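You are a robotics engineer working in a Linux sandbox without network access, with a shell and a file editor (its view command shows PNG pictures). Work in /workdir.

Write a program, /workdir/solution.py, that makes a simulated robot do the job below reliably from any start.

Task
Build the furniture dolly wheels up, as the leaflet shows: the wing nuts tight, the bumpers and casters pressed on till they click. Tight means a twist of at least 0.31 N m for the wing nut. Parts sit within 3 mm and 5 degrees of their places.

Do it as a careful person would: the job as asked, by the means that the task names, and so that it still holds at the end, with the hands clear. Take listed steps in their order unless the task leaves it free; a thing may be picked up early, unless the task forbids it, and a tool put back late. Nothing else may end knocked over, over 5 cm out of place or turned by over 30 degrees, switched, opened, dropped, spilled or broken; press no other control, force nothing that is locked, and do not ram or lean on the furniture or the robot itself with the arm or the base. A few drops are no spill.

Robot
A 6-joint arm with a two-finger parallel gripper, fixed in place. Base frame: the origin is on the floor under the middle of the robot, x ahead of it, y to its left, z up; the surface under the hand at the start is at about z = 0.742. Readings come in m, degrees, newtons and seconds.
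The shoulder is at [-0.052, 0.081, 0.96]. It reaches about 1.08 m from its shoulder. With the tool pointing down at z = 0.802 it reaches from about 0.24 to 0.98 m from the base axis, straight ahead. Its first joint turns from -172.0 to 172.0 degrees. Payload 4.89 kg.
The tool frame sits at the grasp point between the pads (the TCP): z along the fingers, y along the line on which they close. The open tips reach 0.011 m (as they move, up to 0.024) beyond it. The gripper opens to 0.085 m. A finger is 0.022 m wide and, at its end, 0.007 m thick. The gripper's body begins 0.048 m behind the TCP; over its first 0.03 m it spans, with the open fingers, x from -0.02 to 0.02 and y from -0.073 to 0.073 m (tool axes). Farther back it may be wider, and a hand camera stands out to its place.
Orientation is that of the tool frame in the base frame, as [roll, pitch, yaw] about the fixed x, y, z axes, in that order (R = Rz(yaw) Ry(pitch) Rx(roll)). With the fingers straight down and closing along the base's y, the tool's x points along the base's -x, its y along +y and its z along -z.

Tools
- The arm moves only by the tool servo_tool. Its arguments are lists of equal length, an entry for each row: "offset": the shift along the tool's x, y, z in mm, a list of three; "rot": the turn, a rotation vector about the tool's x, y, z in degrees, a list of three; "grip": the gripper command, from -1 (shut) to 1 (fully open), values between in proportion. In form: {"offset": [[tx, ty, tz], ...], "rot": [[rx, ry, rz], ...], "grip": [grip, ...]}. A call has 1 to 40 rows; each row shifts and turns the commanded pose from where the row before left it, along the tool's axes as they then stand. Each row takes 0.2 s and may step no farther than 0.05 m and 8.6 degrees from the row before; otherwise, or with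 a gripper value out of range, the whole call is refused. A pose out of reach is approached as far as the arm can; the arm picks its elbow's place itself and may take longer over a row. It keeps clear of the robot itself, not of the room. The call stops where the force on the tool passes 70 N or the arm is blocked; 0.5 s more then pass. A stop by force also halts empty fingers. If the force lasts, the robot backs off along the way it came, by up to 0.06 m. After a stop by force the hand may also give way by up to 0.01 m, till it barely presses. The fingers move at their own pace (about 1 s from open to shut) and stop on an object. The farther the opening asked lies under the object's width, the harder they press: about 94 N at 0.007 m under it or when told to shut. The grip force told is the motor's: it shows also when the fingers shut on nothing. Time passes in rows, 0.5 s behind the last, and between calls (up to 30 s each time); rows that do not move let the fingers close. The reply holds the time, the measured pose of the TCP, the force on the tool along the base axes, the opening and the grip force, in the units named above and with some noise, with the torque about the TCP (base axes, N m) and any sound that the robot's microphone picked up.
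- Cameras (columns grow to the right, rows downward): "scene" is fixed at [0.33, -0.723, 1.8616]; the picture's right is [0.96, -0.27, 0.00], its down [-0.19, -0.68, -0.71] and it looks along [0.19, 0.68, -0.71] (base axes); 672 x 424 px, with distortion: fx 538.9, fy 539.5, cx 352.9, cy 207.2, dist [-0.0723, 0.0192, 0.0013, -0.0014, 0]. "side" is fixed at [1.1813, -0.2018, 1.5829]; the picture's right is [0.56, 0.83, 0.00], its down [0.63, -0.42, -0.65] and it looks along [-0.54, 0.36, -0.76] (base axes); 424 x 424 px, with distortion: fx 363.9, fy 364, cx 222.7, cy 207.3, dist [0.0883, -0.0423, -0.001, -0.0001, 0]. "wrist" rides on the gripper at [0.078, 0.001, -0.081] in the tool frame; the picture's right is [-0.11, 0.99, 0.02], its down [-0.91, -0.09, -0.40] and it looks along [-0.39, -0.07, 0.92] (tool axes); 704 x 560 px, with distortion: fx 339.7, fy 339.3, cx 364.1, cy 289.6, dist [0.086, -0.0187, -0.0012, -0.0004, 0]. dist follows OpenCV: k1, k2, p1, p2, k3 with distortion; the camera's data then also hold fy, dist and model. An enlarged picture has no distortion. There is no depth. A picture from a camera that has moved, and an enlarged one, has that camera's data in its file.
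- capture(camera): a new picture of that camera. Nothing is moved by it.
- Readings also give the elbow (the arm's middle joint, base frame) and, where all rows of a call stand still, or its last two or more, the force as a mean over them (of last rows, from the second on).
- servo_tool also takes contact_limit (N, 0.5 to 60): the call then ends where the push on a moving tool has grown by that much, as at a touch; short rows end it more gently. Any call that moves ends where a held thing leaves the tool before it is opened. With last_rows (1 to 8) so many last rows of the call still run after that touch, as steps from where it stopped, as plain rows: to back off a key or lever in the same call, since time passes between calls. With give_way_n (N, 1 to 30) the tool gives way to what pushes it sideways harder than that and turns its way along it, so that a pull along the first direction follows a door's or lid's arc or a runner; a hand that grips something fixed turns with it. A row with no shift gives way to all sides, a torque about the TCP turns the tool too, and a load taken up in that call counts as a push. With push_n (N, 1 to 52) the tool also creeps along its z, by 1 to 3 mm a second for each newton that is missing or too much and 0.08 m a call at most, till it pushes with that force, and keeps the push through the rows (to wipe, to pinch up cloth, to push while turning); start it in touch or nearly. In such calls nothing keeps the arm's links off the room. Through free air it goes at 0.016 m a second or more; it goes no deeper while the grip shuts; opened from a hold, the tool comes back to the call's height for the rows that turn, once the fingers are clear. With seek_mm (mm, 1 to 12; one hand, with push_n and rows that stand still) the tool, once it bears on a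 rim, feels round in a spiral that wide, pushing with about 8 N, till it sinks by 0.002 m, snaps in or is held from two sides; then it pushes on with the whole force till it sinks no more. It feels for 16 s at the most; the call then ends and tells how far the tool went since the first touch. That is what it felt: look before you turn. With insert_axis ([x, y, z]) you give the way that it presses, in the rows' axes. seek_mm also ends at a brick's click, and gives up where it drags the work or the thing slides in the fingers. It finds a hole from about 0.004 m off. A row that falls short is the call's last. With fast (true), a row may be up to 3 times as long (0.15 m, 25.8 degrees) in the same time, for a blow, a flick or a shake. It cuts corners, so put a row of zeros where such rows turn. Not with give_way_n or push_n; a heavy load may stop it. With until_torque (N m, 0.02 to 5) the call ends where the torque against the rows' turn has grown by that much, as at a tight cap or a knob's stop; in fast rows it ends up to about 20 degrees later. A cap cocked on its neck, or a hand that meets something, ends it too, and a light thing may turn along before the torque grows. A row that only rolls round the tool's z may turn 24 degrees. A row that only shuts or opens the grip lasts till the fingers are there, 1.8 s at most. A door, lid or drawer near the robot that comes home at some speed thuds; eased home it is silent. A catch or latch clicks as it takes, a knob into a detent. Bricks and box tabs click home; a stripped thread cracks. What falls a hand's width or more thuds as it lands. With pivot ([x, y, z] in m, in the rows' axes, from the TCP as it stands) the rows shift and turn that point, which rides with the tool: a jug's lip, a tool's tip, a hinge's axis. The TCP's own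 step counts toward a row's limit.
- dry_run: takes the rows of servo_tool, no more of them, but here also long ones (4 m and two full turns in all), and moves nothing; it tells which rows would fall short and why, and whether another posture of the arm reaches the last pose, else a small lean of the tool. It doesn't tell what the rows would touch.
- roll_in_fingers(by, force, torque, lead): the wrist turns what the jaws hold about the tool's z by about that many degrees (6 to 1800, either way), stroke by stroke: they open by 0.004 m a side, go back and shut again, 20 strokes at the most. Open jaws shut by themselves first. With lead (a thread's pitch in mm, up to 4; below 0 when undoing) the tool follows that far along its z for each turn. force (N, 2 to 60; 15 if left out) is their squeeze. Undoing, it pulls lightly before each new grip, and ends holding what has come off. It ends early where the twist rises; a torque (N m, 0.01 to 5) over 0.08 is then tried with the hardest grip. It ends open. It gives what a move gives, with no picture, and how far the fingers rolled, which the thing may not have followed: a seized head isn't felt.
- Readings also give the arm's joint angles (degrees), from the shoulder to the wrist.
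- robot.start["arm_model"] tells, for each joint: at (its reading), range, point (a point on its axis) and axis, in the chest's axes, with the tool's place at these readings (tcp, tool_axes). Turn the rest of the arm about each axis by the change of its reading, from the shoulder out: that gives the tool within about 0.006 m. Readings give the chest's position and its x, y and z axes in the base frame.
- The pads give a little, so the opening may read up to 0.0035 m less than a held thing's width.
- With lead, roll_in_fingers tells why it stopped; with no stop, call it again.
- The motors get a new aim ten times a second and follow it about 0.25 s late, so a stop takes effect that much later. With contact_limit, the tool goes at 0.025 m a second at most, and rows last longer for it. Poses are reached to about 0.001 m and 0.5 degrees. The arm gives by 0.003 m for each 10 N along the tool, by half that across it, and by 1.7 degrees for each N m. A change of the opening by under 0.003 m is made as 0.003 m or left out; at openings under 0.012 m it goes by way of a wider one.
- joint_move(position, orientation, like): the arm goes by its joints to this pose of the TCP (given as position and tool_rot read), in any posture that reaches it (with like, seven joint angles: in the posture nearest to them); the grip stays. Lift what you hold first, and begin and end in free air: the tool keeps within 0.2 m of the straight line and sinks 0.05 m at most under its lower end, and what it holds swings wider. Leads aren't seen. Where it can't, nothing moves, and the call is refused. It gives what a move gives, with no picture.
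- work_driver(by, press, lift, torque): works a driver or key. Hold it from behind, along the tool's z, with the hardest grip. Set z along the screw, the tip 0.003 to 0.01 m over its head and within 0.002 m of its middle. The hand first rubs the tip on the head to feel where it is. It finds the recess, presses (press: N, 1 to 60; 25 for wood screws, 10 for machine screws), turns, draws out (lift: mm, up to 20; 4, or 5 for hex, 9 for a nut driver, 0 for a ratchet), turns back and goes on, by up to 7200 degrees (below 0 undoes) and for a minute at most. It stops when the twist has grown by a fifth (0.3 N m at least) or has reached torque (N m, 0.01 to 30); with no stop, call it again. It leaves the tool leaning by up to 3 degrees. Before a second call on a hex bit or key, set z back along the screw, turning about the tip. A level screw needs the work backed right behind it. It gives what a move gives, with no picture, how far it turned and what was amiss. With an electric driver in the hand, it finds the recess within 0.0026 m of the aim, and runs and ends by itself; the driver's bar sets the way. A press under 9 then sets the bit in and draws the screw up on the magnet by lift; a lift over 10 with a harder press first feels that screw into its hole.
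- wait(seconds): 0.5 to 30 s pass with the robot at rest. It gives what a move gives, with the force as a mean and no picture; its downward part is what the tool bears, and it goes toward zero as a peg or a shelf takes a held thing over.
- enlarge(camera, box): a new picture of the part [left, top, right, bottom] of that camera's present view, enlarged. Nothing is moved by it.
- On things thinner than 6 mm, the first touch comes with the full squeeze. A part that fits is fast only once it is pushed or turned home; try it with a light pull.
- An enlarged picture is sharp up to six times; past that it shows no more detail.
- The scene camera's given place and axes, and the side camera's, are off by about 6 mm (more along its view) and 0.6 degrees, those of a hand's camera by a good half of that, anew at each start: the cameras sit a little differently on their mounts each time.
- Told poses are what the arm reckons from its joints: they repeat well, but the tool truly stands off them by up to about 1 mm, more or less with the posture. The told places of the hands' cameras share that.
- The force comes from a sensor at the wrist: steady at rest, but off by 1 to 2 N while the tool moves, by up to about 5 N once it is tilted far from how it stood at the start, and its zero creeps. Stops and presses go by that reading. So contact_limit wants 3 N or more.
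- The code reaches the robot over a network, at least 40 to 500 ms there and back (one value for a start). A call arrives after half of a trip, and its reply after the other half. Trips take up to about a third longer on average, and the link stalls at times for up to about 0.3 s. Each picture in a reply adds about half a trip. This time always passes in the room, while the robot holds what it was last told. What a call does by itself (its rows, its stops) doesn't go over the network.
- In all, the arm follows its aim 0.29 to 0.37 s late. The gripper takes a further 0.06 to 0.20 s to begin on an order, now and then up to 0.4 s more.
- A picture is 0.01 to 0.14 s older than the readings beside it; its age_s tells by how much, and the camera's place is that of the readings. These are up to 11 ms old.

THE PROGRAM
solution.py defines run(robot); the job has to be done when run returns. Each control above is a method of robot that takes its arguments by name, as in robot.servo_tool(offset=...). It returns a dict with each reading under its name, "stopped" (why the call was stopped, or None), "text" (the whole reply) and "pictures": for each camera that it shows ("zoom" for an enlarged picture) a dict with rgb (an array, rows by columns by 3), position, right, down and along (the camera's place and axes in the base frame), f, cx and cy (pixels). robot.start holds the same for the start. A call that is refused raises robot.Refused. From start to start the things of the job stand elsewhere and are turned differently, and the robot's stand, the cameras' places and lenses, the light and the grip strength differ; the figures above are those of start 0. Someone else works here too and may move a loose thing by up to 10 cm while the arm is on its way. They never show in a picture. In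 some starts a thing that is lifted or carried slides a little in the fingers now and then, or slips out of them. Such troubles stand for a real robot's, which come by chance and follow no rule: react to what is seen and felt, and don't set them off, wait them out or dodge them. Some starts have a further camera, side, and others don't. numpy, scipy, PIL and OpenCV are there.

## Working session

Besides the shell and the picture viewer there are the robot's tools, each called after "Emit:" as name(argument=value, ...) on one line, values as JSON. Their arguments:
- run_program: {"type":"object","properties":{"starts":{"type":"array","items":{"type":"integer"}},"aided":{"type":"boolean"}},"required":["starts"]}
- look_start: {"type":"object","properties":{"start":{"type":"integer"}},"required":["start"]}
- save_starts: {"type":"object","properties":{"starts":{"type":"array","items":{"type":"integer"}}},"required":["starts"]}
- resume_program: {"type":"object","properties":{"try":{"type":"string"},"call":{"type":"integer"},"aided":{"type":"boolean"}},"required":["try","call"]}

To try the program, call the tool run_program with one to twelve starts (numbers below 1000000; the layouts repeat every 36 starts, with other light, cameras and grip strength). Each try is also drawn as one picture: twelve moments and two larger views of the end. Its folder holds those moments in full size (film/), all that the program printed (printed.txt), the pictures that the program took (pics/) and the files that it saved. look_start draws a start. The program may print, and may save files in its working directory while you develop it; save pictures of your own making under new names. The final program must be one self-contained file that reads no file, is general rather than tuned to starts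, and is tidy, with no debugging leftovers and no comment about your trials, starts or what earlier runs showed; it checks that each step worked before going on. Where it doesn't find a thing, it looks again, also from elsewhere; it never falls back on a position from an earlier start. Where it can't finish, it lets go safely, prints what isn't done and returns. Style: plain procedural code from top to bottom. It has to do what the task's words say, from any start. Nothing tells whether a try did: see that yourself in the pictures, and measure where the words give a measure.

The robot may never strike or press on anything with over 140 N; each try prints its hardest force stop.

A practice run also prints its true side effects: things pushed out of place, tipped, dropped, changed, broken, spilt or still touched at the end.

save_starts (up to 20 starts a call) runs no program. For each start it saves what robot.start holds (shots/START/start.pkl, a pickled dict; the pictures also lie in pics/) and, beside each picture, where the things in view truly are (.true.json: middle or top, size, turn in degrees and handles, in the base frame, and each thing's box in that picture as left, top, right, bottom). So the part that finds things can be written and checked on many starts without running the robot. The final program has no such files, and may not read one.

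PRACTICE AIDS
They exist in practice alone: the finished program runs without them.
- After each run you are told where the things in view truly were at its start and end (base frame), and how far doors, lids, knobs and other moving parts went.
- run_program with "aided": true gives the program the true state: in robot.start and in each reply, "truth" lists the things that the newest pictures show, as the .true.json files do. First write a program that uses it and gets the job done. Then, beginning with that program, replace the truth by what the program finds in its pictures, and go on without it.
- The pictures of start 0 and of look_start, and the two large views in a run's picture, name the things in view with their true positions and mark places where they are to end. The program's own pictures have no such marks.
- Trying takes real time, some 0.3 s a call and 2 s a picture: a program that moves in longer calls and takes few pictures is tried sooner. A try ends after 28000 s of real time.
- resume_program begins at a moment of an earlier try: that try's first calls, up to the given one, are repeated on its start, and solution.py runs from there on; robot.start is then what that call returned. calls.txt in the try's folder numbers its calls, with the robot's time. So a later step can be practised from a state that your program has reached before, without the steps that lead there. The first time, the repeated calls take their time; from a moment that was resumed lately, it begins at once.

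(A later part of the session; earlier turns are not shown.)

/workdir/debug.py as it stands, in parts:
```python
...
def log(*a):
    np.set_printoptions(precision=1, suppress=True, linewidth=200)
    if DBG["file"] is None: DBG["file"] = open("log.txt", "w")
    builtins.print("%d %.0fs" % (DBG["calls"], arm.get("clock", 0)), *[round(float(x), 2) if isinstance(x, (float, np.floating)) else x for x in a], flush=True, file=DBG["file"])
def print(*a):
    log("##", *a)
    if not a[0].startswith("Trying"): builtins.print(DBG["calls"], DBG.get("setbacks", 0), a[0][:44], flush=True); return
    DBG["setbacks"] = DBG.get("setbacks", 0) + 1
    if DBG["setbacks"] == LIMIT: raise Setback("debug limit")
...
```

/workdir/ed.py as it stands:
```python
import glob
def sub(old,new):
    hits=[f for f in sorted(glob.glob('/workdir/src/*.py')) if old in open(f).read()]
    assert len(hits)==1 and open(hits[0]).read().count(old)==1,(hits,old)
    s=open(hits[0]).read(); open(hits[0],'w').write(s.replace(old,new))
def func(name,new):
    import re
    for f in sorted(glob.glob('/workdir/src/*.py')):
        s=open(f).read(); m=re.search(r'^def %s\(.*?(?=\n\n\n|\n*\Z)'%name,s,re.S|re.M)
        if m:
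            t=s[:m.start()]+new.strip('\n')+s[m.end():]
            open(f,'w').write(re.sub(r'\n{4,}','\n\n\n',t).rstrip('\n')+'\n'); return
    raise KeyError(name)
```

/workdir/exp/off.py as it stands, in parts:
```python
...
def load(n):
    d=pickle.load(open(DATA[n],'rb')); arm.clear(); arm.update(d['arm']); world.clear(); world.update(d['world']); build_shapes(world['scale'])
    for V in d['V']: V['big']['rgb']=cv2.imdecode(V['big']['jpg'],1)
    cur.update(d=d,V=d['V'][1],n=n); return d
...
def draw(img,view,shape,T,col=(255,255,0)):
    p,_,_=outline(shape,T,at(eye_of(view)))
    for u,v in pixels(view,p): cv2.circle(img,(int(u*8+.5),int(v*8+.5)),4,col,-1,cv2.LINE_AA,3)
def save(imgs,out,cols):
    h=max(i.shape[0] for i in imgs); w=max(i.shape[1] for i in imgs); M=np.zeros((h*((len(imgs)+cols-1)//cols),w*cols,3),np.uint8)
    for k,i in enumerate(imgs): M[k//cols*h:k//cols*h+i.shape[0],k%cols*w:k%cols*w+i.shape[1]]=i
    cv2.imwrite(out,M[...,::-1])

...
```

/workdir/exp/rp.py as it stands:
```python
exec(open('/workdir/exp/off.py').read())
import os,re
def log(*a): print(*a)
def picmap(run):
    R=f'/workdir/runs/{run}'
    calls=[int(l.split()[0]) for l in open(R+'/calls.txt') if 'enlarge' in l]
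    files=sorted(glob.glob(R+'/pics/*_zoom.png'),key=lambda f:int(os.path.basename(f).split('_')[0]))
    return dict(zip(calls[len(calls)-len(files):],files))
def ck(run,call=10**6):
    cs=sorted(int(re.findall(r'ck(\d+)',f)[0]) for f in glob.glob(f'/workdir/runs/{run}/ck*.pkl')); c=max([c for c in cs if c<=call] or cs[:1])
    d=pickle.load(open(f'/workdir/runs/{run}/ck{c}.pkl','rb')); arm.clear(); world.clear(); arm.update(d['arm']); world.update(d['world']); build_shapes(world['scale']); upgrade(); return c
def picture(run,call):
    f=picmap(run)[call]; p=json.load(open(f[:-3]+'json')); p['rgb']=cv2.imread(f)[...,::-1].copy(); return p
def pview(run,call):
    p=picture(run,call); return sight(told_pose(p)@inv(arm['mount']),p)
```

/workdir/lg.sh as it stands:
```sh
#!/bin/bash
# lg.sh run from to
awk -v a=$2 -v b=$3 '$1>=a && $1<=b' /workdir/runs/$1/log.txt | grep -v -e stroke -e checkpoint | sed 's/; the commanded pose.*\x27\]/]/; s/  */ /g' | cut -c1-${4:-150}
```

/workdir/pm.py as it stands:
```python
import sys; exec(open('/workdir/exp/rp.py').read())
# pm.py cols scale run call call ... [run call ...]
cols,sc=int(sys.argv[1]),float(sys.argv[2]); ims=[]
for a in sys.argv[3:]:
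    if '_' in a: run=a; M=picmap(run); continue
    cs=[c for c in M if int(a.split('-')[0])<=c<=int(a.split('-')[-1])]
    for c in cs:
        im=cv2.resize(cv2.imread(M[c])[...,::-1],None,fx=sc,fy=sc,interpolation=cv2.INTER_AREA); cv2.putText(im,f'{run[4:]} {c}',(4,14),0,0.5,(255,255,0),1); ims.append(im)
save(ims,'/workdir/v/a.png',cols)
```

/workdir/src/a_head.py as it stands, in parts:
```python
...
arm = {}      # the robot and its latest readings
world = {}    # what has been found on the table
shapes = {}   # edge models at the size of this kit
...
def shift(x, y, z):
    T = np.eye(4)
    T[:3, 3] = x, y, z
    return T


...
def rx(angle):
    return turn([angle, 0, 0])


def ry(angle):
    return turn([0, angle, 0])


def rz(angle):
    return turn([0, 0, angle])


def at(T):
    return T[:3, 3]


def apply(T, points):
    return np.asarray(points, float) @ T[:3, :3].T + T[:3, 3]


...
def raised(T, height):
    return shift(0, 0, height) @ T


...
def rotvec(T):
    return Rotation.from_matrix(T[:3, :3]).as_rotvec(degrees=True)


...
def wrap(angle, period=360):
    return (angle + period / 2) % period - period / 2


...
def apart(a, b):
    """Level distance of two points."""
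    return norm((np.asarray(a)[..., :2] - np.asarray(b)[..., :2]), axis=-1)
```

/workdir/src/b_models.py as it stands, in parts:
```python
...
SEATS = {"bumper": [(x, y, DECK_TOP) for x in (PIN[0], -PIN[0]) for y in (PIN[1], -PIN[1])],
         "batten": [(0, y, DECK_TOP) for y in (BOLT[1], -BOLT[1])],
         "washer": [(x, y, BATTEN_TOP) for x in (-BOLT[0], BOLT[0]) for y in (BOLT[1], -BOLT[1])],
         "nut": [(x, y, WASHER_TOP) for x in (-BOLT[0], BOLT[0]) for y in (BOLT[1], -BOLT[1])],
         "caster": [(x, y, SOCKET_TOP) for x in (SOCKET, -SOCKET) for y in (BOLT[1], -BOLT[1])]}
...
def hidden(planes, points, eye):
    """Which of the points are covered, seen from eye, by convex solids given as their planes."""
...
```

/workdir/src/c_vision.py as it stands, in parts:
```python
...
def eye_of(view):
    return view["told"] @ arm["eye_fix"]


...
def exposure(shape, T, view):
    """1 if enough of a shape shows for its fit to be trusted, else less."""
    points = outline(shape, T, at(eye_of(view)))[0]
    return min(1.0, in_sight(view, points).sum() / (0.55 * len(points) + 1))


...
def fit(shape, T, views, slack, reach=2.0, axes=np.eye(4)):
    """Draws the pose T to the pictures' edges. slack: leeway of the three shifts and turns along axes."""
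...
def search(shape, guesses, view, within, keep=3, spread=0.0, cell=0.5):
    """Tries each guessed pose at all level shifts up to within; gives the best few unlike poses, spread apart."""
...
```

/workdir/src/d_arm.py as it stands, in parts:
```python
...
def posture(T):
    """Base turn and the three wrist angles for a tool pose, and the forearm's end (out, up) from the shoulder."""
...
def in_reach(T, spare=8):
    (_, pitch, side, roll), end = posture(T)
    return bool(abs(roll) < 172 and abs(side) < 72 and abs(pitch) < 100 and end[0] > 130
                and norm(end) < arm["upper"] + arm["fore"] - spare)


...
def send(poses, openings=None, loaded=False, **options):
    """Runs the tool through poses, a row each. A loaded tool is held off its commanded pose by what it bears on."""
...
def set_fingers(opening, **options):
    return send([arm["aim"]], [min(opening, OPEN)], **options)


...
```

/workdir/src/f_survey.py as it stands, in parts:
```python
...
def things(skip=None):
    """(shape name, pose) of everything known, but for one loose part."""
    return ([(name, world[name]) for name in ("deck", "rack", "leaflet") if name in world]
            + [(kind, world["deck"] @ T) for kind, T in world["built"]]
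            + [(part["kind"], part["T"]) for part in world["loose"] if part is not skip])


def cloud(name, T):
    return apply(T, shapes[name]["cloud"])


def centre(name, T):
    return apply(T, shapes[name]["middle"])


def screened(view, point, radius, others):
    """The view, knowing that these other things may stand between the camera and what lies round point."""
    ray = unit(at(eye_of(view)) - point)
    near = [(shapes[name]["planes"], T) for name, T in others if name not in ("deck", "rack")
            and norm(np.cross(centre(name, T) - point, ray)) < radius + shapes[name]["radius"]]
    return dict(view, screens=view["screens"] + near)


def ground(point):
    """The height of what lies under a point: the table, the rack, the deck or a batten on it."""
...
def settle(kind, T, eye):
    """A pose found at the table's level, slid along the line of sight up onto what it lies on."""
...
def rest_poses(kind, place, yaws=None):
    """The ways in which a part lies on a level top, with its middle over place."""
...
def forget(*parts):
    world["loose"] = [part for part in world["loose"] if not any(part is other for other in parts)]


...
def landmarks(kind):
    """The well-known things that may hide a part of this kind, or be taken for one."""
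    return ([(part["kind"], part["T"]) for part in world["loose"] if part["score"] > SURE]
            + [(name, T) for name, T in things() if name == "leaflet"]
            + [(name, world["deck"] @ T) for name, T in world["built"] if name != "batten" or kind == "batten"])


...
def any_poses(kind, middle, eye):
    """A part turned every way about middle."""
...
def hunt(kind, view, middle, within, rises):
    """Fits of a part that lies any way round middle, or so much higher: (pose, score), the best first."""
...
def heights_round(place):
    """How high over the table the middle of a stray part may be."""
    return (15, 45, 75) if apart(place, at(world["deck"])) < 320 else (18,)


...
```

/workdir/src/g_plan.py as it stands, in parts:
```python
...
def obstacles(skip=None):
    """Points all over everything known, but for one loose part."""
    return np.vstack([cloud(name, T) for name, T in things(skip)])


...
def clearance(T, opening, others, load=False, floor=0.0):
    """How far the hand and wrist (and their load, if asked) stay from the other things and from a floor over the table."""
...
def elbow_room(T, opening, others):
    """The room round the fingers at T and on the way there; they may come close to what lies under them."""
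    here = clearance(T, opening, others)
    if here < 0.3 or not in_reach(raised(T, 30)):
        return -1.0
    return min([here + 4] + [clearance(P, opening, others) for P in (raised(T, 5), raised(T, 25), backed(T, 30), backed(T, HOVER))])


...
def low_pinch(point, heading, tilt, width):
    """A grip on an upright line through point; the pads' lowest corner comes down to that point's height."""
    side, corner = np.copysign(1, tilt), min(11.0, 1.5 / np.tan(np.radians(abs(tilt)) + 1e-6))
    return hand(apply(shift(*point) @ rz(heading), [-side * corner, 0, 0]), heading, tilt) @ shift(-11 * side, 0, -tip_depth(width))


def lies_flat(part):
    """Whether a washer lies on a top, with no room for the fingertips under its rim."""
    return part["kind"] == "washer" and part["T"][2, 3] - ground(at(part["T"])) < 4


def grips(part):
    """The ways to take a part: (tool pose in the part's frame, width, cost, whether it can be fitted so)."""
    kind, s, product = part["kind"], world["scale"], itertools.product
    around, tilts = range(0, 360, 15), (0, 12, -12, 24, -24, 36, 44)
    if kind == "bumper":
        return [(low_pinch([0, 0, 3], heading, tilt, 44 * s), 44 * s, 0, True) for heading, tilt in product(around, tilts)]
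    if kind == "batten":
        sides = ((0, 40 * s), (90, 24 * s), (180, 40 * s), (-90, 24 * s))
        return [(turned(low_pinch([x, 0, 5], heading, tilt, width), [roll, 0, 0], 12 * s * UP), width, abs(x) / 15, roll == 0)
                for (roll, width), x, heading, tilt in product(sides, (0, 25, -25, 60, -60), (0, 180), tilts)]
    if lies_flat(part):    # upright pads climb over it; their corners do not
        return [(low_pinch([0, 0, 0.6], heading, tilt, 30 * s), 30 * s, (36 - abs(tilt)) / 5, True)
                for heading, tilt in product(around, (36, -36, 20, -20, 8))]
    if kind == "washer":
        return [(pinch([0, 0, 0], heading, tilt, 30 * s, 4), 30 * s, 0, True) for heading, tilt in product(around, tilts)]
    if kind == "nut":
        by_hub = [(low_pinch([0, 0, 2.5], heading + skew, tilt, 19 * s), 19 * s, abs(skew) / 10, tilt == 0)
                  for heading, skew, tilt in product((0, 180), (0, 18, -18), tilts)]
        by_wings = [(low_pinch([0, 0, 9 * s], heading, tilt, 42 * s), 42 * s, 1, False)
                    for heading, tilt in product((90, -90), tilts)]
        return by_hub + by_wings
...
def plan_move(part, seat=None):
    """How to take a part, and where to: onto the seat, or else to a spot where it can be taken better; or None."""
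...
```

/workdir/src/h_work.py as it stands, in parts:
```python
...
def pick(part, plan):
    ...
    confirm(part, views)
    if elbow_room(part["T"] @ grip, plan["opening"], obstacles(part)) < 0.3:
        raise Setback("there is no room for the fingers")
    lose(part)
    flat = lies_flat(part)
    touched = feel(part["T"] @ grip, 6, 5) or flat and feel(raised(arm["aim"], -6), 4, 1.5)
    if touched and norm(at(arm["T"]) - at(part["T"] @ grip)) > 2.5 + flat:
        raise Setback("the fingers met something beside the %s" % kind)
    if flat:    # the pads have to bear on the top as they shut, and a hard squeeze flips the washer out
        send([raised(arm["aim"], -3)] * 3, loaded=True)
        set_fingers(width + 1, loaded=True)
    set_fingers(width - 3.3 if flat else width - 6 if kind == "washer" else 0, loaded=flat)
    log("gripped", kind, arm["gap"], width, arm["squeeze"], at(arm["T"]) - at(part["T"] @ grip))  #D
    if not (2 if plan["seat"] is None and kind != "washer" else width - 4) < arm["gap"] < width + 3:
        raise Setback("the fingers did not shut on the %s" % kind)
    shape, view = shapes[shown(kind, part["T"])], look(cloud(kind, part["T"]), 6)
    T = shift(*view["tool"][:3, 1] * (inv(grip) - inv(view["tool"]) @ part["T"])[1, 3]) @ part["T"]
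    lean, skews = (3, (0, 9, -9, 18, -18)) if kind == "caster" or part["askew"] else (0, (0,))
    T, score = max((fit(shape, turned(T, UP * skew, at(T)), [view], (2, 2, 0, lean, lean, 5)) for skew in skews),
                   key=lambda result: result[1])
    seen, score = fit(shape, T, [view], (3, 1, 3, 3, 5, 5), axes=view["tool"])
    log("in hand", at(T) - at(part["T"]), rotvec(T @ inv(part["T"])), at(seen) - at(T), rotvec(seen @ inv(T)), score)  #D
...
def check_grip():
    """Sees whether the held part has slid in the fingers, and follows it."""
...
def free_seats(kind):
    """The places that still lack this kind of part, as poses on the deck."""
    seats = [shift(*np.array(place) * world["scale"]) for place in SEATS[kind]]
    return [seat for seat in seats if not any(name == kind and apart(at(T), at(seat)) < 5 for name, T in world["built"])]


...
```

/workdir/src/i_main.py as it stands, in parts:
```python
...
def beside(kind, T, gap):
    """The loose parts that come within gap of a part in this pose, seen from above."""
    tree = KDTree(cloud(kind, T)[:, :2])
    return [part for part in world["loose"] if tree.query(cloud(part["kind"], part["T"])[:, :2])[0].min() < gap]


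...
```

Emit:
resume_program(try="033_start7", call=422, aided=true)

```text
start 7: the program ran to its end; ended at 1313 s after 562 calls; force stops 1, the hardest at 73 N; side effects: none; picture: runs/038_start7/film.png
truly, at the start (base frame, m): caster batten middle [0.07, 0.645, 0.749], turned 57.0 degrees; caster batten middle [-0.025, 0.692, 0.749], turned 52.0 degrees; washer middle [0.462, 0.178, 0.757], turned -53.0 degrees; washer middle [0.505, 0.239, 0.757], turned -47.0 degrees; washer middle [0.548, 0.299, 0.757], turned 141.0 degrees; washer middle [0.591, 0.359, 0.757], turned -41.0 degrees; corner bumper middle [-0.126, 0.665, 0.745], turned -60.0 degrees; wing nut middle [0.732, 0.371, 0.748], turned -174.0 degrees; caster middle [0.213, 0.347, 0.752], turned 145.0 degrees; corner bumper middle [-0.124, 0.766, 0.745], turned 126.0 degrees; wing nut middle [0.684, 0.198, 0.748], turned 1.0 degrees; caster middle [0.45, 0.278, 0.773], turned -35.0 degrees; corner bumper middle [-0.017, 0.889, 0.745], turned 22.0 degrees; wing nut middle [0.62, 0.559, 0.748], turned -4.0 degrees; caster middle [0.741, 0.274, 0.752], turned -159.0 degrees; corner bumper middle [0.09, 0.92, 0.745], turned 158.0 degrees
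truly, at the end (base frame, m): caster batten middle [0.347, 0.56, 0.766], turned 130.0 degrees; caster batten middle [0.259, 0.486, 0.766], turned 130.0 degrees; washer middle [0.659, 0.431, 0.738], turned -4.0 degrees; washer middle [0.505, 0.239, 0.757], turned -47.0 degrees; washer middle [0.548, 0.299, 0.757], turned 141.0 degrees; washer middle [0.591, 0.359, 0.757], turned -41.0 degrees; corner bumper middle [0.12, 0.581, 0.762], turned 43.0 degrees; wing nut middle [0.732, 0.371, 0.748], turned -174.0 degrees; caster middle [0.213, 0.347, 0.752], turned 145.0 degrees; corner bumper middle [0.487, 0.464, 0.762], turned 76.0 degrees; wing nut middle [0.684, 0.198, 0.748], turned 1.0 degrees; caster middle [0.45, 0.278, 0.773], turned -35.0 degrees; corner bumper middle [0.329, 0.332, 0.762], turned -38.0 degrees; wing nut middle [0.62, 0.559, 0.748], turned -4.0 degrees; caster middle [0.741, 0.274, 0.752], turned -159.0 degrees; corner bumper middle [0.277, 0.713, 0.762], turned 147.0 degrees
984 0 Not done: 4 x washer, 4 x nut, 4 x caster.
```

```bash
cd /workdir && cat > tr.sh <<'EOF'
grep -h -e TRIAL -e 'DROP True' runs/$1/log.txt | awk '/DROP/{printf "DROP "; next} {k=$4" "$5" "$7; if (k!=p || n==7) {printf "\n%s: ", k; n=0}; p=k; n++; printf "%s %d %s %s | ", (substr($9,3)+0>4?$9:""), $6-22.5, $(NF-2), $NF}'; tail -1 runs/$1/log.txt
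EOF
bash tr.sh 038_start7
```

```text
skip 46 :  -22 TRIAL 46 |  -22 TRIAL 46 |  -22 TRIAL 46 |  -22 TRIAL 46 |  -22 TRIAL 46 |  -22 TRIAL 46 |  -22 TRIAL 46 | 
20 0 0:  0 -2.2/9/0.8 OK |  4 -2.2/19/0.9 OK |  -4 -2.2/20/0.7 OK |  7 -2.2/17/0.9 OK |  -7 -2.9/0/1.0 -- |  11 -5.4/1/1.6 -- |  -11 -6.1/0/2.2 -- | 
8 0 0:  0 -2.9/7/0.8 OK |  4 -2.9/2/0.9 OK |  -4 -3.3/3/1.0 -- |  7 -4.0/1/1.3 -- |  -7 -4.0/0/1.2 -- |  11 -4.0/0/1.5 -- |  -11 -3.8/1/1.5 -- | 
-30 0 0:  0 -2.2/17/0.8 OK |  4 -2.2/18/0.8 OK | DROP mv20.2 -4 -2.2/17/0.9 OK |  7 -2.2/29/0.5 -- | mv18.2 -7 -2.2/34/0.7 -- | mv20.4 11 -3.8/1/0.8 -- |  -11 -5.4/1/0.8 -- | 
40 2.5 0:  0 -2.2/16/0.6 OK |  4 -2.2/18/0.9 OK |  -4 -2.2/19/0.6 OK |  7 -2.2/18/1.0 -- | mv13.4 -7 -2.2/16/0.7 OK |  11 -4.5/0/1.9 -- |  -11 -2.2/19/0.9 OK | 
40 -2.5 0:  0 -2.2/20/0.7 OK |  4 -2.2/19/0.5 OK |  -4 -2.2/19/0.8 OK |  7 -2.2/20/0.6 OK |  -7 -3.8/0/1.3 -- |  11 -4.0/0/0.7 -- |  -11 -4.0/1/0.7 -- | 
40 0 0:  0 -2.2/6/0.7 OK |  4 -2.2/2/0.7 OK |  -4 -2.2/6/0.3 OK |  7 -1.7/2/0.5 OK |  -7 -1.7/5/0.7 OK |  11 -3.3/0/2.3 -- |  -11 -3.3/0/2.3 -- | 
36 0 0:  0 -2.2/28/0.5 OK |  4 -2.2/30/0.8 OK |  -4 -2.2/30/0.7 OK |  7 -2.2/32/0.7 OK |  -7 -2.4/29/1.1 OK |  11 -1.7/33/0.9 OK | mv5.6 -11 -6.1/0/2.3 -- | 984 1313s checkpoint real 636 cpu 9
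```

```bash
cd /workdir && grep -h '!' runs/038_start7/log.txt | grep -v -e contact -e touch | cut -c1-250 | head; grep -h '!' runs/034_start7/log.txt | tail -3 | cut -c1-250; sed -n 1,200p src/c_vision.py | grep -A32 '^def fit'
```

```text
438 542s   ! ['stopped in row 1: the held thing left the tool; the commanded pose is now the measured one'] [654.2 426.1 763.7] [0.  0.3 1.4]
604 774s   ! ['stopped in row 2: the held thing left the tool; the commanded pose is now the measured one'] [659.9 429.6 772.4] [-1.   0.2  1.1]
628 804s   ! ['stopped in row 1: the force on the tool passed its limit at 73 N (the readings are from after the stop); the c'] [660.3 428.4 764. ] [-1.  -0.1  2.1]
639 816s   ! ['stopped in row 1: the held thing left the tool; the commanded pose is now the measured one'] [669.3 412.6 763.6] [-0.5 -0.1  2.9]
706 908s   ! ['stopped in row 8: the held thing left the tool; the commanded pose is now the measured one'] [655.  421.7 770.8] [ 0.5  1.5 -0.6]
887 1168s   ! ['stopped in row 1: the held thing left the tool; the commanded pose is now the measured one'] [654.3 420.3 764.8] [0.4 0.6 3.6]
897 1182s   ! ['stopped in row 1: the held thing left the tool; the commanded pose is now the measured one'] [648.2 422.7 764.6] [0.8 0.9 2.8]
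970 1290s   ! ['stopped in row 4: the held thing left the tool; the commanded pose is now the measured one'] [648.6 428.5 764.9] [0.4 0.5 2. ]
531 677s   ! ['stopped in row 1: the force on the tool passed its limit at 70 N (the readings are from after the stop); the c'] [656.9 426.3 763.5] [-1.   0.2  2.6]
584 749s   ! ['stopped in row 1: the held thing left the tool; the commanded pose is now the measured one'] [657.5 425.3 763.9] [ 0.1  0.3 -0.3]
585 750s   ! ['stopped in row 5: the held thing left the tool; the commanded pose is now the measured one'] [657.3 425.1 769.8] [-0.3  0.4 -1. ]
def fit(shape, T, views, slack, reach=2.0, axes=np.eye(4)):
    """Draws the pose T to the pictures' edges. slack: leeway of the three shifts and turns along axes."""
    slack, so_far, R = np.maximum(np.array(slack, float), 1e-3), np.zeros(6), axes[:3, :3]
    for span in np.geomspace(reach, min(reach, 0.5 + shape["radius"] / 200), 5):
        found = [find_edges(shape, T, view, span) for view in views]
        points, across, ways, weight, clearness = (np.concatenate(column) for column in zip(*found))
        pivot = apply(T, shape["middle"])
        A = np.c_[across @ R, np.radians(np.cross(points - pivot, across)) @ R]
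        step = robust_step(A, ways, weight * clearness, 0.5 * span, slack, so_far)
        so_far += step
        T = shift(*R @ step[:3]) @ turned(T, R @ step[3:], pivot)
    return T, agreement(shape, T, views)


def from_above(view, middle, half, cell):
    """The picture laid on the level square round middle, and which of its cells are seen."""
    ticks = np.arange(-round(half / cell), round(half / cell) + 1) * cell
    places = np.dstack(np.meshgrid(ticks, ticks) + (np.zeros((len(ticks),) * 2),)) + middle
    pixel = norm(middle - at(eye_of(view))) / view["f"]
    flat = cv2.remap(smoothed(view, 0.5 * cell / pixel), pixels(view, places).astype(np.float32), None,
                     cv2.INTER_LINEAR, borderMode=cv2.BORDER_REPLICATE)
    coarse = cv2.resize(places, (len(ticks) // 6 + 1,) * 2)
    seen = in_sight(view, coarse.reshape(-1, 3)).reshape(coarse.shape[:2])
    return flat, cv2.resize(seen.astype(np.float32), flat.shape[:2]) > 0.99


def edge_maps(flat, seen):
    """For eight directions, how surely an edge crosses that direction at each cell (0 to 1)."""
    gx, gy = cv2.Sobel(flat, cv2.CV_32F, 1, 0) / 4, cv2.Sobel(flat, cv2.CV_32F, 0, 1) / 4
    xx, yy, xy = (gx * gx).sum(2), (gy * gy).sum(2), (gx * gy).sum(2)
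    power = xx + yy
    floor = 6 * np.percentile(power[seen], 30) + 30 if seen.any() else 1.0
    strength = power / (0.5 * power + 0.5 * cv2.dilate(power, np.ones((3, 3))) + floor) * seen
```

```bash
cd /workdir && ./lg.sh 031_start0 905 945 150 | grep -v -e confirm -e gripped -e 'in hand'; python3 pm.py 3 0.6 031_start0 927-940
```

```text
908 1591s check deck [0.1 0.1 0.4] [-0.1 0.1 0. ] 0.95
909 1591s on seat nut [ 0.1 -0.3 -0.1] [-0.1 0.1 44. ] 0.95
909 1591s plan caster [ 273. -159. 25.] 29.03 24.46 0.12 [-17. -0. 0. 33.] [ 8. 0. 0. 63.]
919 1610s FORCED caster [162.6 64.4 93.2]
919 1610s ## Trying again: forced drop caster.
923 1616s check deck [0.4 0. 0.3] [-0.3 0.2 -0. ] 0.93
924 1616s on seat caster [-4.4 -5.7 0.7] [ 0.6 -2.2 -37.5] 0.34
924 1616s ## Trying again: the caster is not on its place.
929 1621s found caster [257.3 6.9 24.9] 1.0 0.92
933 1621s lead caster 0.51
939 1651s inspect caster [227.2 -36.9 62.3] 0.24 False [[0.77, -0.02, 0.63, 630.74], [-0.63, -0.04, 0.77, 54.66], [0.01, -1.0, -0.05, 783.29]]
939 1651s lead caster 0.48
945 1687s inspect caster [197.7 19.1 82. ] 0.28 False [[-0.46, 0.07, 0.89, 652.44], [0.89, 0.01, 0.46, 132.95], [0.02, 1.0, -0.07, 777.69]]
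945 1687s lead caster 0.48
```

View /workdir/v/a.png

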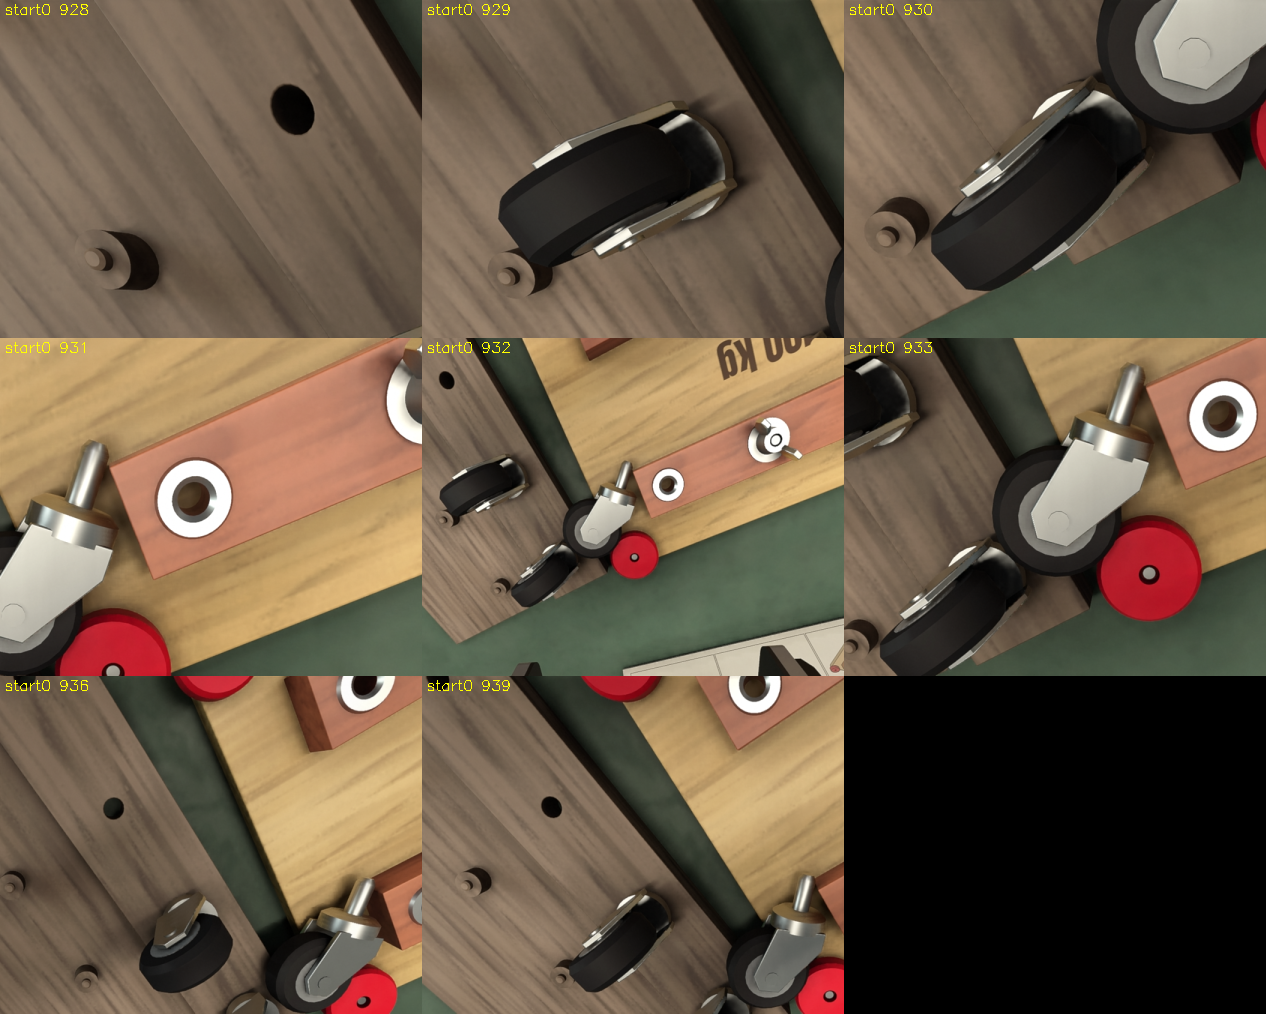

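```bash
cd /workdir && cat > exp/t15.py <<'EOF'
exec(open('/workdir/exp/rp.py').read())
run='031_start0'; ck(run,925); arm['gap']=85; arm['held']=None
D=inv(world['deck']); print(apply(D,world['lost'][1])); kind='caster'
for p in world['loose']: print(p['kind'],apply(D,centre(kind,p['T'])),p['score'])
view=pview(run,932); middle=np.r_[world['lost'][1][:2],world['level']]
for T,sc in hunt(kind,view,middle,140,heights_round(middle))[:6]: print(apply(D,centre(kind,T)),T[2,:3],round(sc,2))
T=np.eye(4); T[:3]=[[-0.11, 0.02, 0.99, 697.81], [-0.98, -0.16, -0.1, 183.63], [0.15, -0.99, 0.03, 776.43]]; T[:3,:3]=Rotation.from_matrix(T[:3,:3]).as_matrix()
v=screened(view,middle,250,landmarks(kind))
P,sc=fit(shapes[kind],T,[v],(8,8,8,10,10,10),4); print(sc,exposure(shapes[kind],P,v),apply(D,centre(kind,P)))
im=view['rgb'].copy()
for n,L in landmarks(kind): draw(im,view,shapes[n],L)
draw(im,view,shapes[kind],P,(0,255,255))
for T in search(shapes[kind], rest_poses(kind, middle), v, 140, 3, 25):
    print('spot',apply(D,centre(kind,T)),fit(shapes[kind],T,[v],(3,3,0,0,0,8))[1],apply(D,centre(kind,settle(kind,T,at(eye_of(view))))))
save([im],'v/a.png',1)
EOF
python3 exp/t15.py; grep -A48 '^def search' src/c_vision.py
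```

```text
[162.4   64.06  93.21]
caster [269.39   7.21  66.35] 0.910384598645297
caster [261.15  90.87  66.35] 0.8940040063385917
caster [  50.78 -208.27   15.15] 0.9429474869355331
[213.96 -23.15 108.53] [ 0.39 -0.25  0.89] 0.5
[197.68  19.13  81.96] [ 0.41 -0.17  0.9 ] 0.48
[196.99 -20.61  88.89] [0.22 0.19 0.96] 0.48
[113.72  33.75  32.99] [0.28 0.06 0.96] 0.45
[204.41   8.    48.87] [-0.37 -0.16  0.91] 0.44
[198.36 -14.41  79.55] [ 0.73 -0.18  0.66] 0.43
0.890148468890947 1.0 [207.13  74.23  38.49]
spot [213.77  80.    15.15] 0.4291762438335411 [213.77  80.    15.15]
spot [129.01  64.68  15.15] 0.2989653539704992 [132.46  59.56  58.7 ]
spot [97.25 20.25 15.15] 0.21193462056437815 [100.77  20.92  33.81]
def search(shape, guesses, view, within, keep=3, spread=0.0, cell=0.5):
    """Tries each guessed pose at all level shifts up to within; gives the best few unlike poses, spread apart."""
    eye = at(eye_of(view))
    cell = max(cell, shape["radius"] / 150, min(within / 100, shape["radius"] / 36))
    middle = np.mean([apply(T, shape["middle"]) for T in guesses], axis=0)
    slant = norm(eye - middle) / (eye[2] - middle[2])
    margin = round((shape["radius"] * min(slant + 0.1, 2) + 10) / cell)
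    flat, seen = from_above(view, middle, (margin + round(within / cell)) * cell, cell)
    maps = edge_maps(flat, seen & ~long_lines(flat, 2.2 * shape["radius"] / cell))
    results, sides = [], {}
    for T in guesses:
        side = tuple(apply(inv(T), eye).round())
        if side not in sides:
            edges = outline(shape, np.eye(4), np.array(side))
            sides[side] = [column[::len(column) // 130 + 1] for column in edges]
        points, along, weight = sides[side]
        ends = [eye + (p - eye) * ((middle[2] - eye[2]) / (p[:, 2:] - eye[2]))
                for p in (apply(T, points), apply(T, points + 0.5 * along))]
        scores = match(maps, (ends[0] - middle)[:, :2] / cell, ends[1] - ends[0], weight, margin)
        for _ in range(min(keep, 3)):
            _, top, _, where = cv2.minMaxLoc(scores)
            results.append((top, (np.array(where) - len(scores) // 2) * cell, T))
            cv2.circle(scores, where, max(6, int(spread / cell)), 0.0, -1)
    results.sort(key=lambda result: -result[0])
    best = []
    for top, way, T in results:
        if len(best) == keep or top < 0.12:
            break
        T = shift(*way, 0) @ T
        gaps = [apart(apply(T, shape["middle"]), apply(B, shape["middle"])) for B in best]
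        if all(gap >= spread and (gap > 8 * cell or norm((T - B)[:3, :3]) > 0.6) for gap, B in zip(gaps, best)):
            best.append(T)
    return best
```

```bash
cd /workdir && grep -A42 '^def edge_maps' src/c_vision.py | tail -36; cat >> exp/t15.py <<'EOF'
eye=at(eye_of(view)); print('eye',apply(D,eye))
for rise in (15,45,75):
    point = middle + (eye - middle) * rise / (eye[2] - middle[2]); G=any_poses(kind,point,eye)
    near=sorted(G,key=lambda T: norm(rotvec(T@inv(P))))[:3]
    for T in near:
        S=search(shapes[kind],[T],v,140,1,cell=2.5)[0]; r=[]
        for reach in (50/8,2.5,1.5):
            S,sc=fit(shapes[kind],S,[v],(8,8,30,15,15,15),reach); r.append(round(sc,2))
        print(rise,round(norm(rotvec(T@inv(P)))),apply(D,centre(kind,S)),r)
    R=search(shapes[kind],G,v,140,300,cell=2.5)
    print(len(G),[(k,round(norm(rotvec(T@inv(P))))) for k,T in enumerate(R) if apart(centre(kind,T),centre(kind,P))<20][:8])
    print([apply(D,centre(kind,T))[:2].round().tolist() for T in R[:30:3]])
EOF
python3 exp/t15.py | tail -16
```

```text
    cos2, sin2 = (xx - yy) / (power + 1e-6), 2 * xy / (power + 1e-6)
    maps = [strength * np.maximum(cos2 * np.cos(a) + sin2 * np.sin(a), 0) ** 2 for a in np.arange(8) * np.pi / 4]
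    return [cv2.GaussianBlur(m.astype(np.float32), (0, 0), 0.6) for m in maps]


def long_lines(flat, length):
    """The cells on straight edges that are longer than the thing sought, and so not its own."""
    marked = np.zeros(flat.shape[:2], np.uint8)
    for colour in cv2.split(cv2.convertScaleAbs(flat, alpha=0.7)) if length < len(flat) else ():
        lines = cv2.createLineSegmentDetector().detect(colour)[0]
        for a, b in () if lines is None else lines.reshape(-1, 2, 2).round().astype(int):
            if norm(a - b) > length:
                cv2.line(marked, a.tolist(), b.tolist(), 1, 3)
    return marked > 0


def match(maps, offsets, along, weight, margin):
    """Slides edge points (offsets in cells) over the maps; the result is smaller by margin all round."""
    size = len(maps[0]) - 2 * margin
    corners = np.clip(np.round(offsets).astype(int) + margin, 0, 2 * margin)
    directions = np.round(np.arctan2(along[:, 0], -along[:, 1]) / np.pi * 8).astype(int) % 8
    total = np.zeros((size, size), np.float32)
    for (x, y), direction, w in zip(corners, directions, weight):
        cv2.scaleAdd(maps[direction][y:y + size, x:x + size], float(w), total, total)
    return total / max(weight.sum(), 1e-6)


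def search(shape, guesses, view, within, keep=3, spread=0.0, cell=0.5):
    """Tries each guessed pose at all level shifts up to within; gives the best few unlike poses, spread apart."""
    eye = at(eye_of(view))
    cell = max(cell, shape["radius"] / 150, min(within / 100, shape["radius"] / 36))
    middle = np.mean([apply(T, shape["middle"]) for T in guesses], axis=0)
    slant = norm(eye - middle) / (eye[2] - middle[2])
    margin = round((shape["radius"] * min(slant + 0.1, 2) + 10) / cell)
    flat, seen = from_above(view, middle, (margin + round(within / cell)) * cell, cell)
    maps = edge_maps(flat, seen & ~long_lines(flat, 2.2 * shape["radius"] / cell))
eye [151.92  30.71 304.38]
15 10 [207.13  74.23  38.47] [np.float64(0.8), np.float64(0.89), np.float64(0.89)]
15 11 [129.96  70.97 -13.81] [np.float64(0.31), np.float64(0.31), np.float64(0.31)]
15 12 [212.19  81.12  14.36] [np.float64(0.54), np.float64(0.54), np.float64(0.56)]
4680 [(76, 118), (149, 140), (156, 173), (167, 164), (172, 143), (181, 118), (199, 94), (208, 106)]
[[212.0, -47.0], [208.0, -26.0], [208.0, 1.0], [117.0, 32.0], [235.0, -57.0], [211.0, -43.0], [15.0, 32.0], [26.0, 36.0], [207.0, 8.0], [17.0, 36.0]]
45 10 [207.13  74.23  38.48] [np.float64(0.89), np.float64(0.89), np.float64(0.89)]
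45 11 [207.13  74.23  38.48] [np.float64(0.89), np.float64(0.89), np.float64(0.89)]
45 12 [207.13  74.23  38.48] [np.float64(0.89), np.float64(0.89), np.float64(0.89)]
4680 [(37, 173), (38, 118), (49, 160), (57, 12), (65, 173), (67, 140), (70, 28), (85, 118)]
[[228.0, -38.0], [207.0, 16.0], [205.0, 8.0], [205.0, -37.0], [204.0, 12.0], [228.0, -38.0], [206.0, -17.0], [227.0, -22.0], [205.0, -31.0], [206.0, 14.0]]
75 10 [207.76  71.54  62.57] [np.float64(0.41), np.float64(0.44), np.float64(0.46)]
75 11 [171.2  100.12  67.92] [np.float64(0.31), np.float64(0.3), np.float64(0.3)]
75 12 [177.17 100.85  77.56] [np.float64(0.27), np.float64(0.27), np.float64(0.25)]
4680 [(73, 173), (102, 134), (106, 100), (112, 112), (115, 160), (125, 117), (133, 112), (146, 174)]
[[220.0, -30.0], [197.0, 4.0], [198.0, -21.0], [107.0, 94.0], [220.0, -30.0], [123.0, 96.0], [201.0, -8.0], [197.0, 4.0], [198.0, 15.0], [198.0, 18.0]]
```

```bash
cd /workdir && python3 - <<'EOF'
from ed import *
sub('''        gaps = [apart(apply(T, shape["middle"]), apply(B, shape["middle"])) for B in best]
        if all(gap''','''        gaps = [apart(apply(T, shape["middle"]), apply(B, shape["middle"])) for B in best]
        crowded = sum(gap < 25 for gap in gaps) >= max(3, keep * 25 / within)    # clutter must not take all the places
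        if not crowded and all(gap''')
EOF
time python3 exp/t15.py | sed -n '5,10p;18p;23p;28p'
```

```text
[207.13  74.23  38.48] [ 0.15 -0.99  0.04] 0.89
[207.07  74.21  38.6 ] [-0.08  0.99  0.12] 0.72
[207.7   75.66  36.69] [0.08 0.99 0.14] 0.7
[213.96 -23.15 108.53] [ 0.39 -0.25  0.89] 0.5
[131.78  30.67  96.37] [0.28 0.08 0.96] 0.48
[197.68  19.13  81.96] [ 0.41 -0.17  0.9 ] 0.48
15 12 [212.19  81.12  14.36] [np.float64(0.54), np.float64(0.54), np.float64(0.56)]
45 12 [207.13  74.23  38.48] [np.float64(0.89), np.float64(0.89), np.float64(0.89)]
75 12 [177.17 100.85  77.56] [np.float64(0.27), np.float64(0.27), np.float64(0.25)]
real	0m30.949s
user	0m31.198s
sys	0m0.068s
```

```bash
cd /workdir && python3 - <<'EOF'
from ed import *
sub('''    if flat:    # the pads have to bear on the top as they shut, and a hard squeeze flips the washer out
        send([raised(arm["aim"], -3)] * 3, loaded=True)
        set_fingers(width + 1, loaded=True)
    set_fingers(width - 3.3 if flat else width - 6 if kind == "washer" else 0, loaded=flat)
''','''    if flat:    # lightly at first: a full squeeze that finds no hold flips the washer away
        set_fingers(0.88 * width, loaded=True)
    if not flat or arm["squeeze"] > 1:
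        set_fingers(0.88 * width - 3 if kind == "washer" else 0, loaded=True)
''')
sub('''    if not (2 if plan["seat"] is None and kind != "washer" else width - 4) < arm["gap"] < width + 3:''',
'''    if arm["squeeze"] < 2 or not (2 if plan["seat"] is None and kind != "washer" else width - 4) < arm["gap"] < width + 3:''')
sub('''    if flat:
        check_grip()
''','')
sub('''    if lies_flat(part):    # upright pads climb over it; their corners do not
        return [(low_pinch([0, 0, 0.6], heading, tilt, 30 * s), 30 * s, (36 - abs(tilt)) / 5, True)
                for heading, tilt in product(around, (36, -36, 20, -20, 8))]''',
'''    if lies_flat(part):    # only the pads' corners catch its rim, and not just anywhere: each try takes it at a new place
        return [(low_pinch([0, 0, 0.6], heading, tilt, 30 * s), 30 * s,
                 (36 - abs(tilt)) ** 2 / 50 + abs(wrap(heading - 17 * len(world["tried"]), 45)) / 2, True)
                for heading, tilt in product(range(0, 360, 5), (36, -33, 22, -22, 12))]''')
EOF
cat > exp/t16.py <<'EOF'
# coverage of plans for parts dropped on / near the deck
exec(open('/workdir/exp/rp.py').read())
def log(*a): pass
rng=np.random.default_rng(int(sys.argv[3]) if len(sys.argv)>3 else 0); kind=sys.argv[1]; N=int(sys.argv[2])
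def state(run):
    cs=sorted(int(re.findall(r'ck(\d+)',f)[0]) for f in glob.glob(f'/workdir/runs/{run}/ck*.pkl')); good=[]
    for c in cs:
        w=pickle.load(open(f'/workdir/runs/{run}/ck{c}.pkl','rb'))['world']; names=[n for n,_ in w['built']]
        if next((k for k in SEATS if names.count(k)<len(SEATS[k])),None)==kind: good.append(c)
    ck(run,rng.choice(good)); arm['gap']=85; arm['held']=None; world['tried']=[]
    ps=[p for p in world['loose'] if p['kind']==kind]; forget(*ps[:1])
def sample():
    while True:
        place=apply(world['deck'],[rng.uniform(-240,240),rng.uniform(-170,170),0])
        faces={'caster':[ry(-1)@rx(93),ry(-1)@rx(-93),ry(-96),rx(63),rx(-63)],'nut':[np.eye(4),np.eye(4),rx(108),rx(-108)]}.get(kind,[np.eye(4)])
        k=rng.integers(len(faces)); T=rz(rng.uniform(0,360))@faces[k]
        T=shift(*place-centre(kind,T))@T; g=ground(place); T=raised(T,g-cloud(kind,T)[:,2].min())
        C=cloud(kind,T); O=obstacles(); O=O[O[:,2]>g+0.8]
        if max(ground(p) for p in C[::7])<=g+0.1 or KDTree(O).query(C)[0].min()>2.5 and all(p[2]>ground(p)-30 for p in C[::7]):
            if KDTree(O).query(C)[0].min()>2.5 and not any(hidden([f],apply(inv(P),C),apply(inv(P),C.mean(0))+[0,0,.1]).all() for n,P in things() for f in shapes[n]['planes']): return T,k
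miss=0; t0=time.time(); cases=[]
for i in range(N):
    if i%8==0: run=rng.choice(['027_start2','027_start3','027_start7','027_start8','027_start11','027_start15']); state(run)
    T,k=sample(); part=dict(kind=kind,T=T,score=.9,askew=k>1); world['loose'].append(part)
    plan=plan_move(part,free_seats(kind)[0])
    if not plan:
        miss+=1; nb=[p['kind'] for p in beside(kind,T,40) if p is not part]; extra=''
        if 'plan_drag' in globals(): extra=plan_drag(part) is not None
        print(run[4:],k,apply(inv(world['deck']),centre(kind,T)).round(),len(free_seats(kind)),nb,extra,end=' | ')
    forget(part)
print('\n',kind,miss,'of',N,'%.0f s'%(time.time()-t0))
EOF
(python3 exp/t16.py washer 80 > /tmp/a.txt 2>&1; python3 exp/t16.py nut 80 >> /tmp/a.txt 2>&1) & python3 exp/t16.py caster 80; wait; cat /tmp/a.txt
```

```text
Traceback (most recent call last):
  File "/workdir/exp/t16.py", line 23, in <module>
    if i%8==0: run=rng.choice(['027_start2','027_start3','027_start7','027_start8','027_start11','027_start15']); state(run)
                                                                                                                  ~~~~~^^^^^
  File "/workdir/exp/t16.py", line 10, in state
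    ck(run,rng.choice(good)); arm['gap']=85; arm['held']=None; world['tried']=[]
           ~~~~~~~~~~^^^^^^
  File "numpy/random/_generator.pyx", line 869, in numpy.random._generator.Generator.choice
ValueError: a cannot be empty unless no samples are taken
Traceback (most recent call last):
  File "/workdir/exp/t16.py", line 23, in <module>
    if i%8==0: run=rng.choice(['027_start2','027_start3','027_start7','027_start8','027_start11','027_start15']); state(run)
                                                                                                                  ~~~~~^^^^^
  File "/workdir/exp/t16.py", line 10, in state
    ck(run,rng.choice(good)); arm['gap']=85; arm['held']=None; world['tried']=[]
           ~~~~~~~~~~^^^^^^
  File "numpy/random/_generator.pyx", line 869, in numpy.random._generator.Generator.choice
ValueError: a cannot be empty unless no samples are takenTraceback (most recent call last):
  File "/workdir/exp/t16.py", line 23, in <module>
    if i%8==0: run=rng.choice(['027_start2','027_start3','027_start7','027_start8','027_start11','027_start15']); state(run)
                                                                                                                  ~~~~~^^^^^
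  File "/workdir/exp/t16.py", line 10, in state
    ck(run,rng.choice(good)); arm['gap']=85; arm['held']=None; world['tried']=[]
           ~~~~~~~~~~^^^^^^
  File "numpy/random/_generator.pyx", line 869, in numpy.random._generator.Generator.choice
ValueError: a cannot be empty unless no samples are taken
```

```bash
cd /workdir && sed -i "s/    ck(run,rng.choice(good))/    if not good: return state('031_start2')\n    ck(run,rng.choice(good))/; s/'027_start2','027_start3'/'031_start0','031_start13','027_start3'/" exp/t16.py; (python3 exp/t16.py washer 80 > /tmp/a.txt 2>&1; python3 exp/t16.py nut 80 >> /tmp/a.txt 2>&1) & python3 exp/t16.py caster 80; wait; cat /tmp/a.txt
```

```text
 caster 0 of 80 102 s
start11 0 [-52. 133.   1.] 4 ['caster']  | start0 0 [-202.   52.    1.] 4 []  | start8 0 [-50. 139.   1.] 2 []  | start8 0 [  11. -140.    1.] 2 []  | start11 0 [-173.   69.   19.] 2 []  | start3 0 [  34. -138.    1.] 1 ['caster']  | start3 0 [208.  63.   1.] 1 []  | start11 0 [ 191. -141.    1.] 3 ['caster']  | 
 washer 8 of 80 83 s
start15 3 [ 207. -156.    9.] 1 ['caster']  | 
 nut 1 of 80 284 s
```

```bash
cd /workdir && cat > exp/t17.py <<'EOF'
exec(open('/workdir/exp/rp.py').read())
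for run,c,xy in (('027_start8',560,(-50,139)),('027_start8',560,(11,-140)),('027_start3',480,(208,63)),('027_start11',480,(-173,69))):
    ck(run,c); arm['gap']=85; arm['held']=None; world['tried']=[]
    p=apply(world['deck'],[*xy,0]); p[2]=ground(p)
    part=dict(kind='washer',T=shift(*p),score=.9,askew=False); world['loose'].append(part)
    others=obstacles(part); res=[]
    for (grip,width,cost,fits),spare in itertools.product(grips(part),(7,)):
        T=part['T']@grip
        if T[2,2]<-0.55 and in_reach(T,12): res.append((round(float(elbow_room(T,width+spare,others)),1),round(float(clearance(T,width+spare,others)),1),round(float(clearance(raised(T,5),width+spare,others)),1),posture(T)[0].round().tolist()))
    print(run,world['scale'],len(free_seats('washer')),xy,sorted(res)[::-1][:2],[(n,round(apart(cloud(n,T),p).min())) for n,T in things(part) if apart(cloud(n,T),p).min()<70], plan_move(part,free_seats('washer')[0]) is not None)
EOF
python3 exp/t17.py
```

```text
027_start8 1.0094799333312 4 (-50, 139) [(1.6, 1.0, 1.6, [23.0, 22.0, 3.0, -7.0]), (1.5, 1.2, 1.5, [23.0, 12.0, 1.0, -7.0])] [('deck', 13), ('caster', 31)] True
027_start8 1.0094799333312 4 (11, -140) [(4.2, 1.0, 4.2, [16.0, -21.0, -5.0, 167.0]), (4.2, 1.0, 4.2, [16.0, -21.0, -5.0, -13.0])] [('deck', 14)] True
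027_start3 1.0593992107096395 4 (208, 63) [(-1.0, 0.0, 0.0, [30.0, 14.0, -33.0, 66.0]), (-1.0, 0.0, 0.0, [30.0, 11.0, -35.0, 72.0])] [('deck', 7), ('rack', 36), ('bumper', 35), ('batten', 49)] False
027_start11 1.0223927250865334 2 (-173, 69) [(-1.0, 0.0, 0.0, [59.0, 12.0, -34.0, 70.0]), (-1.0, 0.0, 0.0, [59.0, 8.0, -35.0, 76.0])] [('deck', 2), ('bumper', 22), ('batten', 20)] False
```

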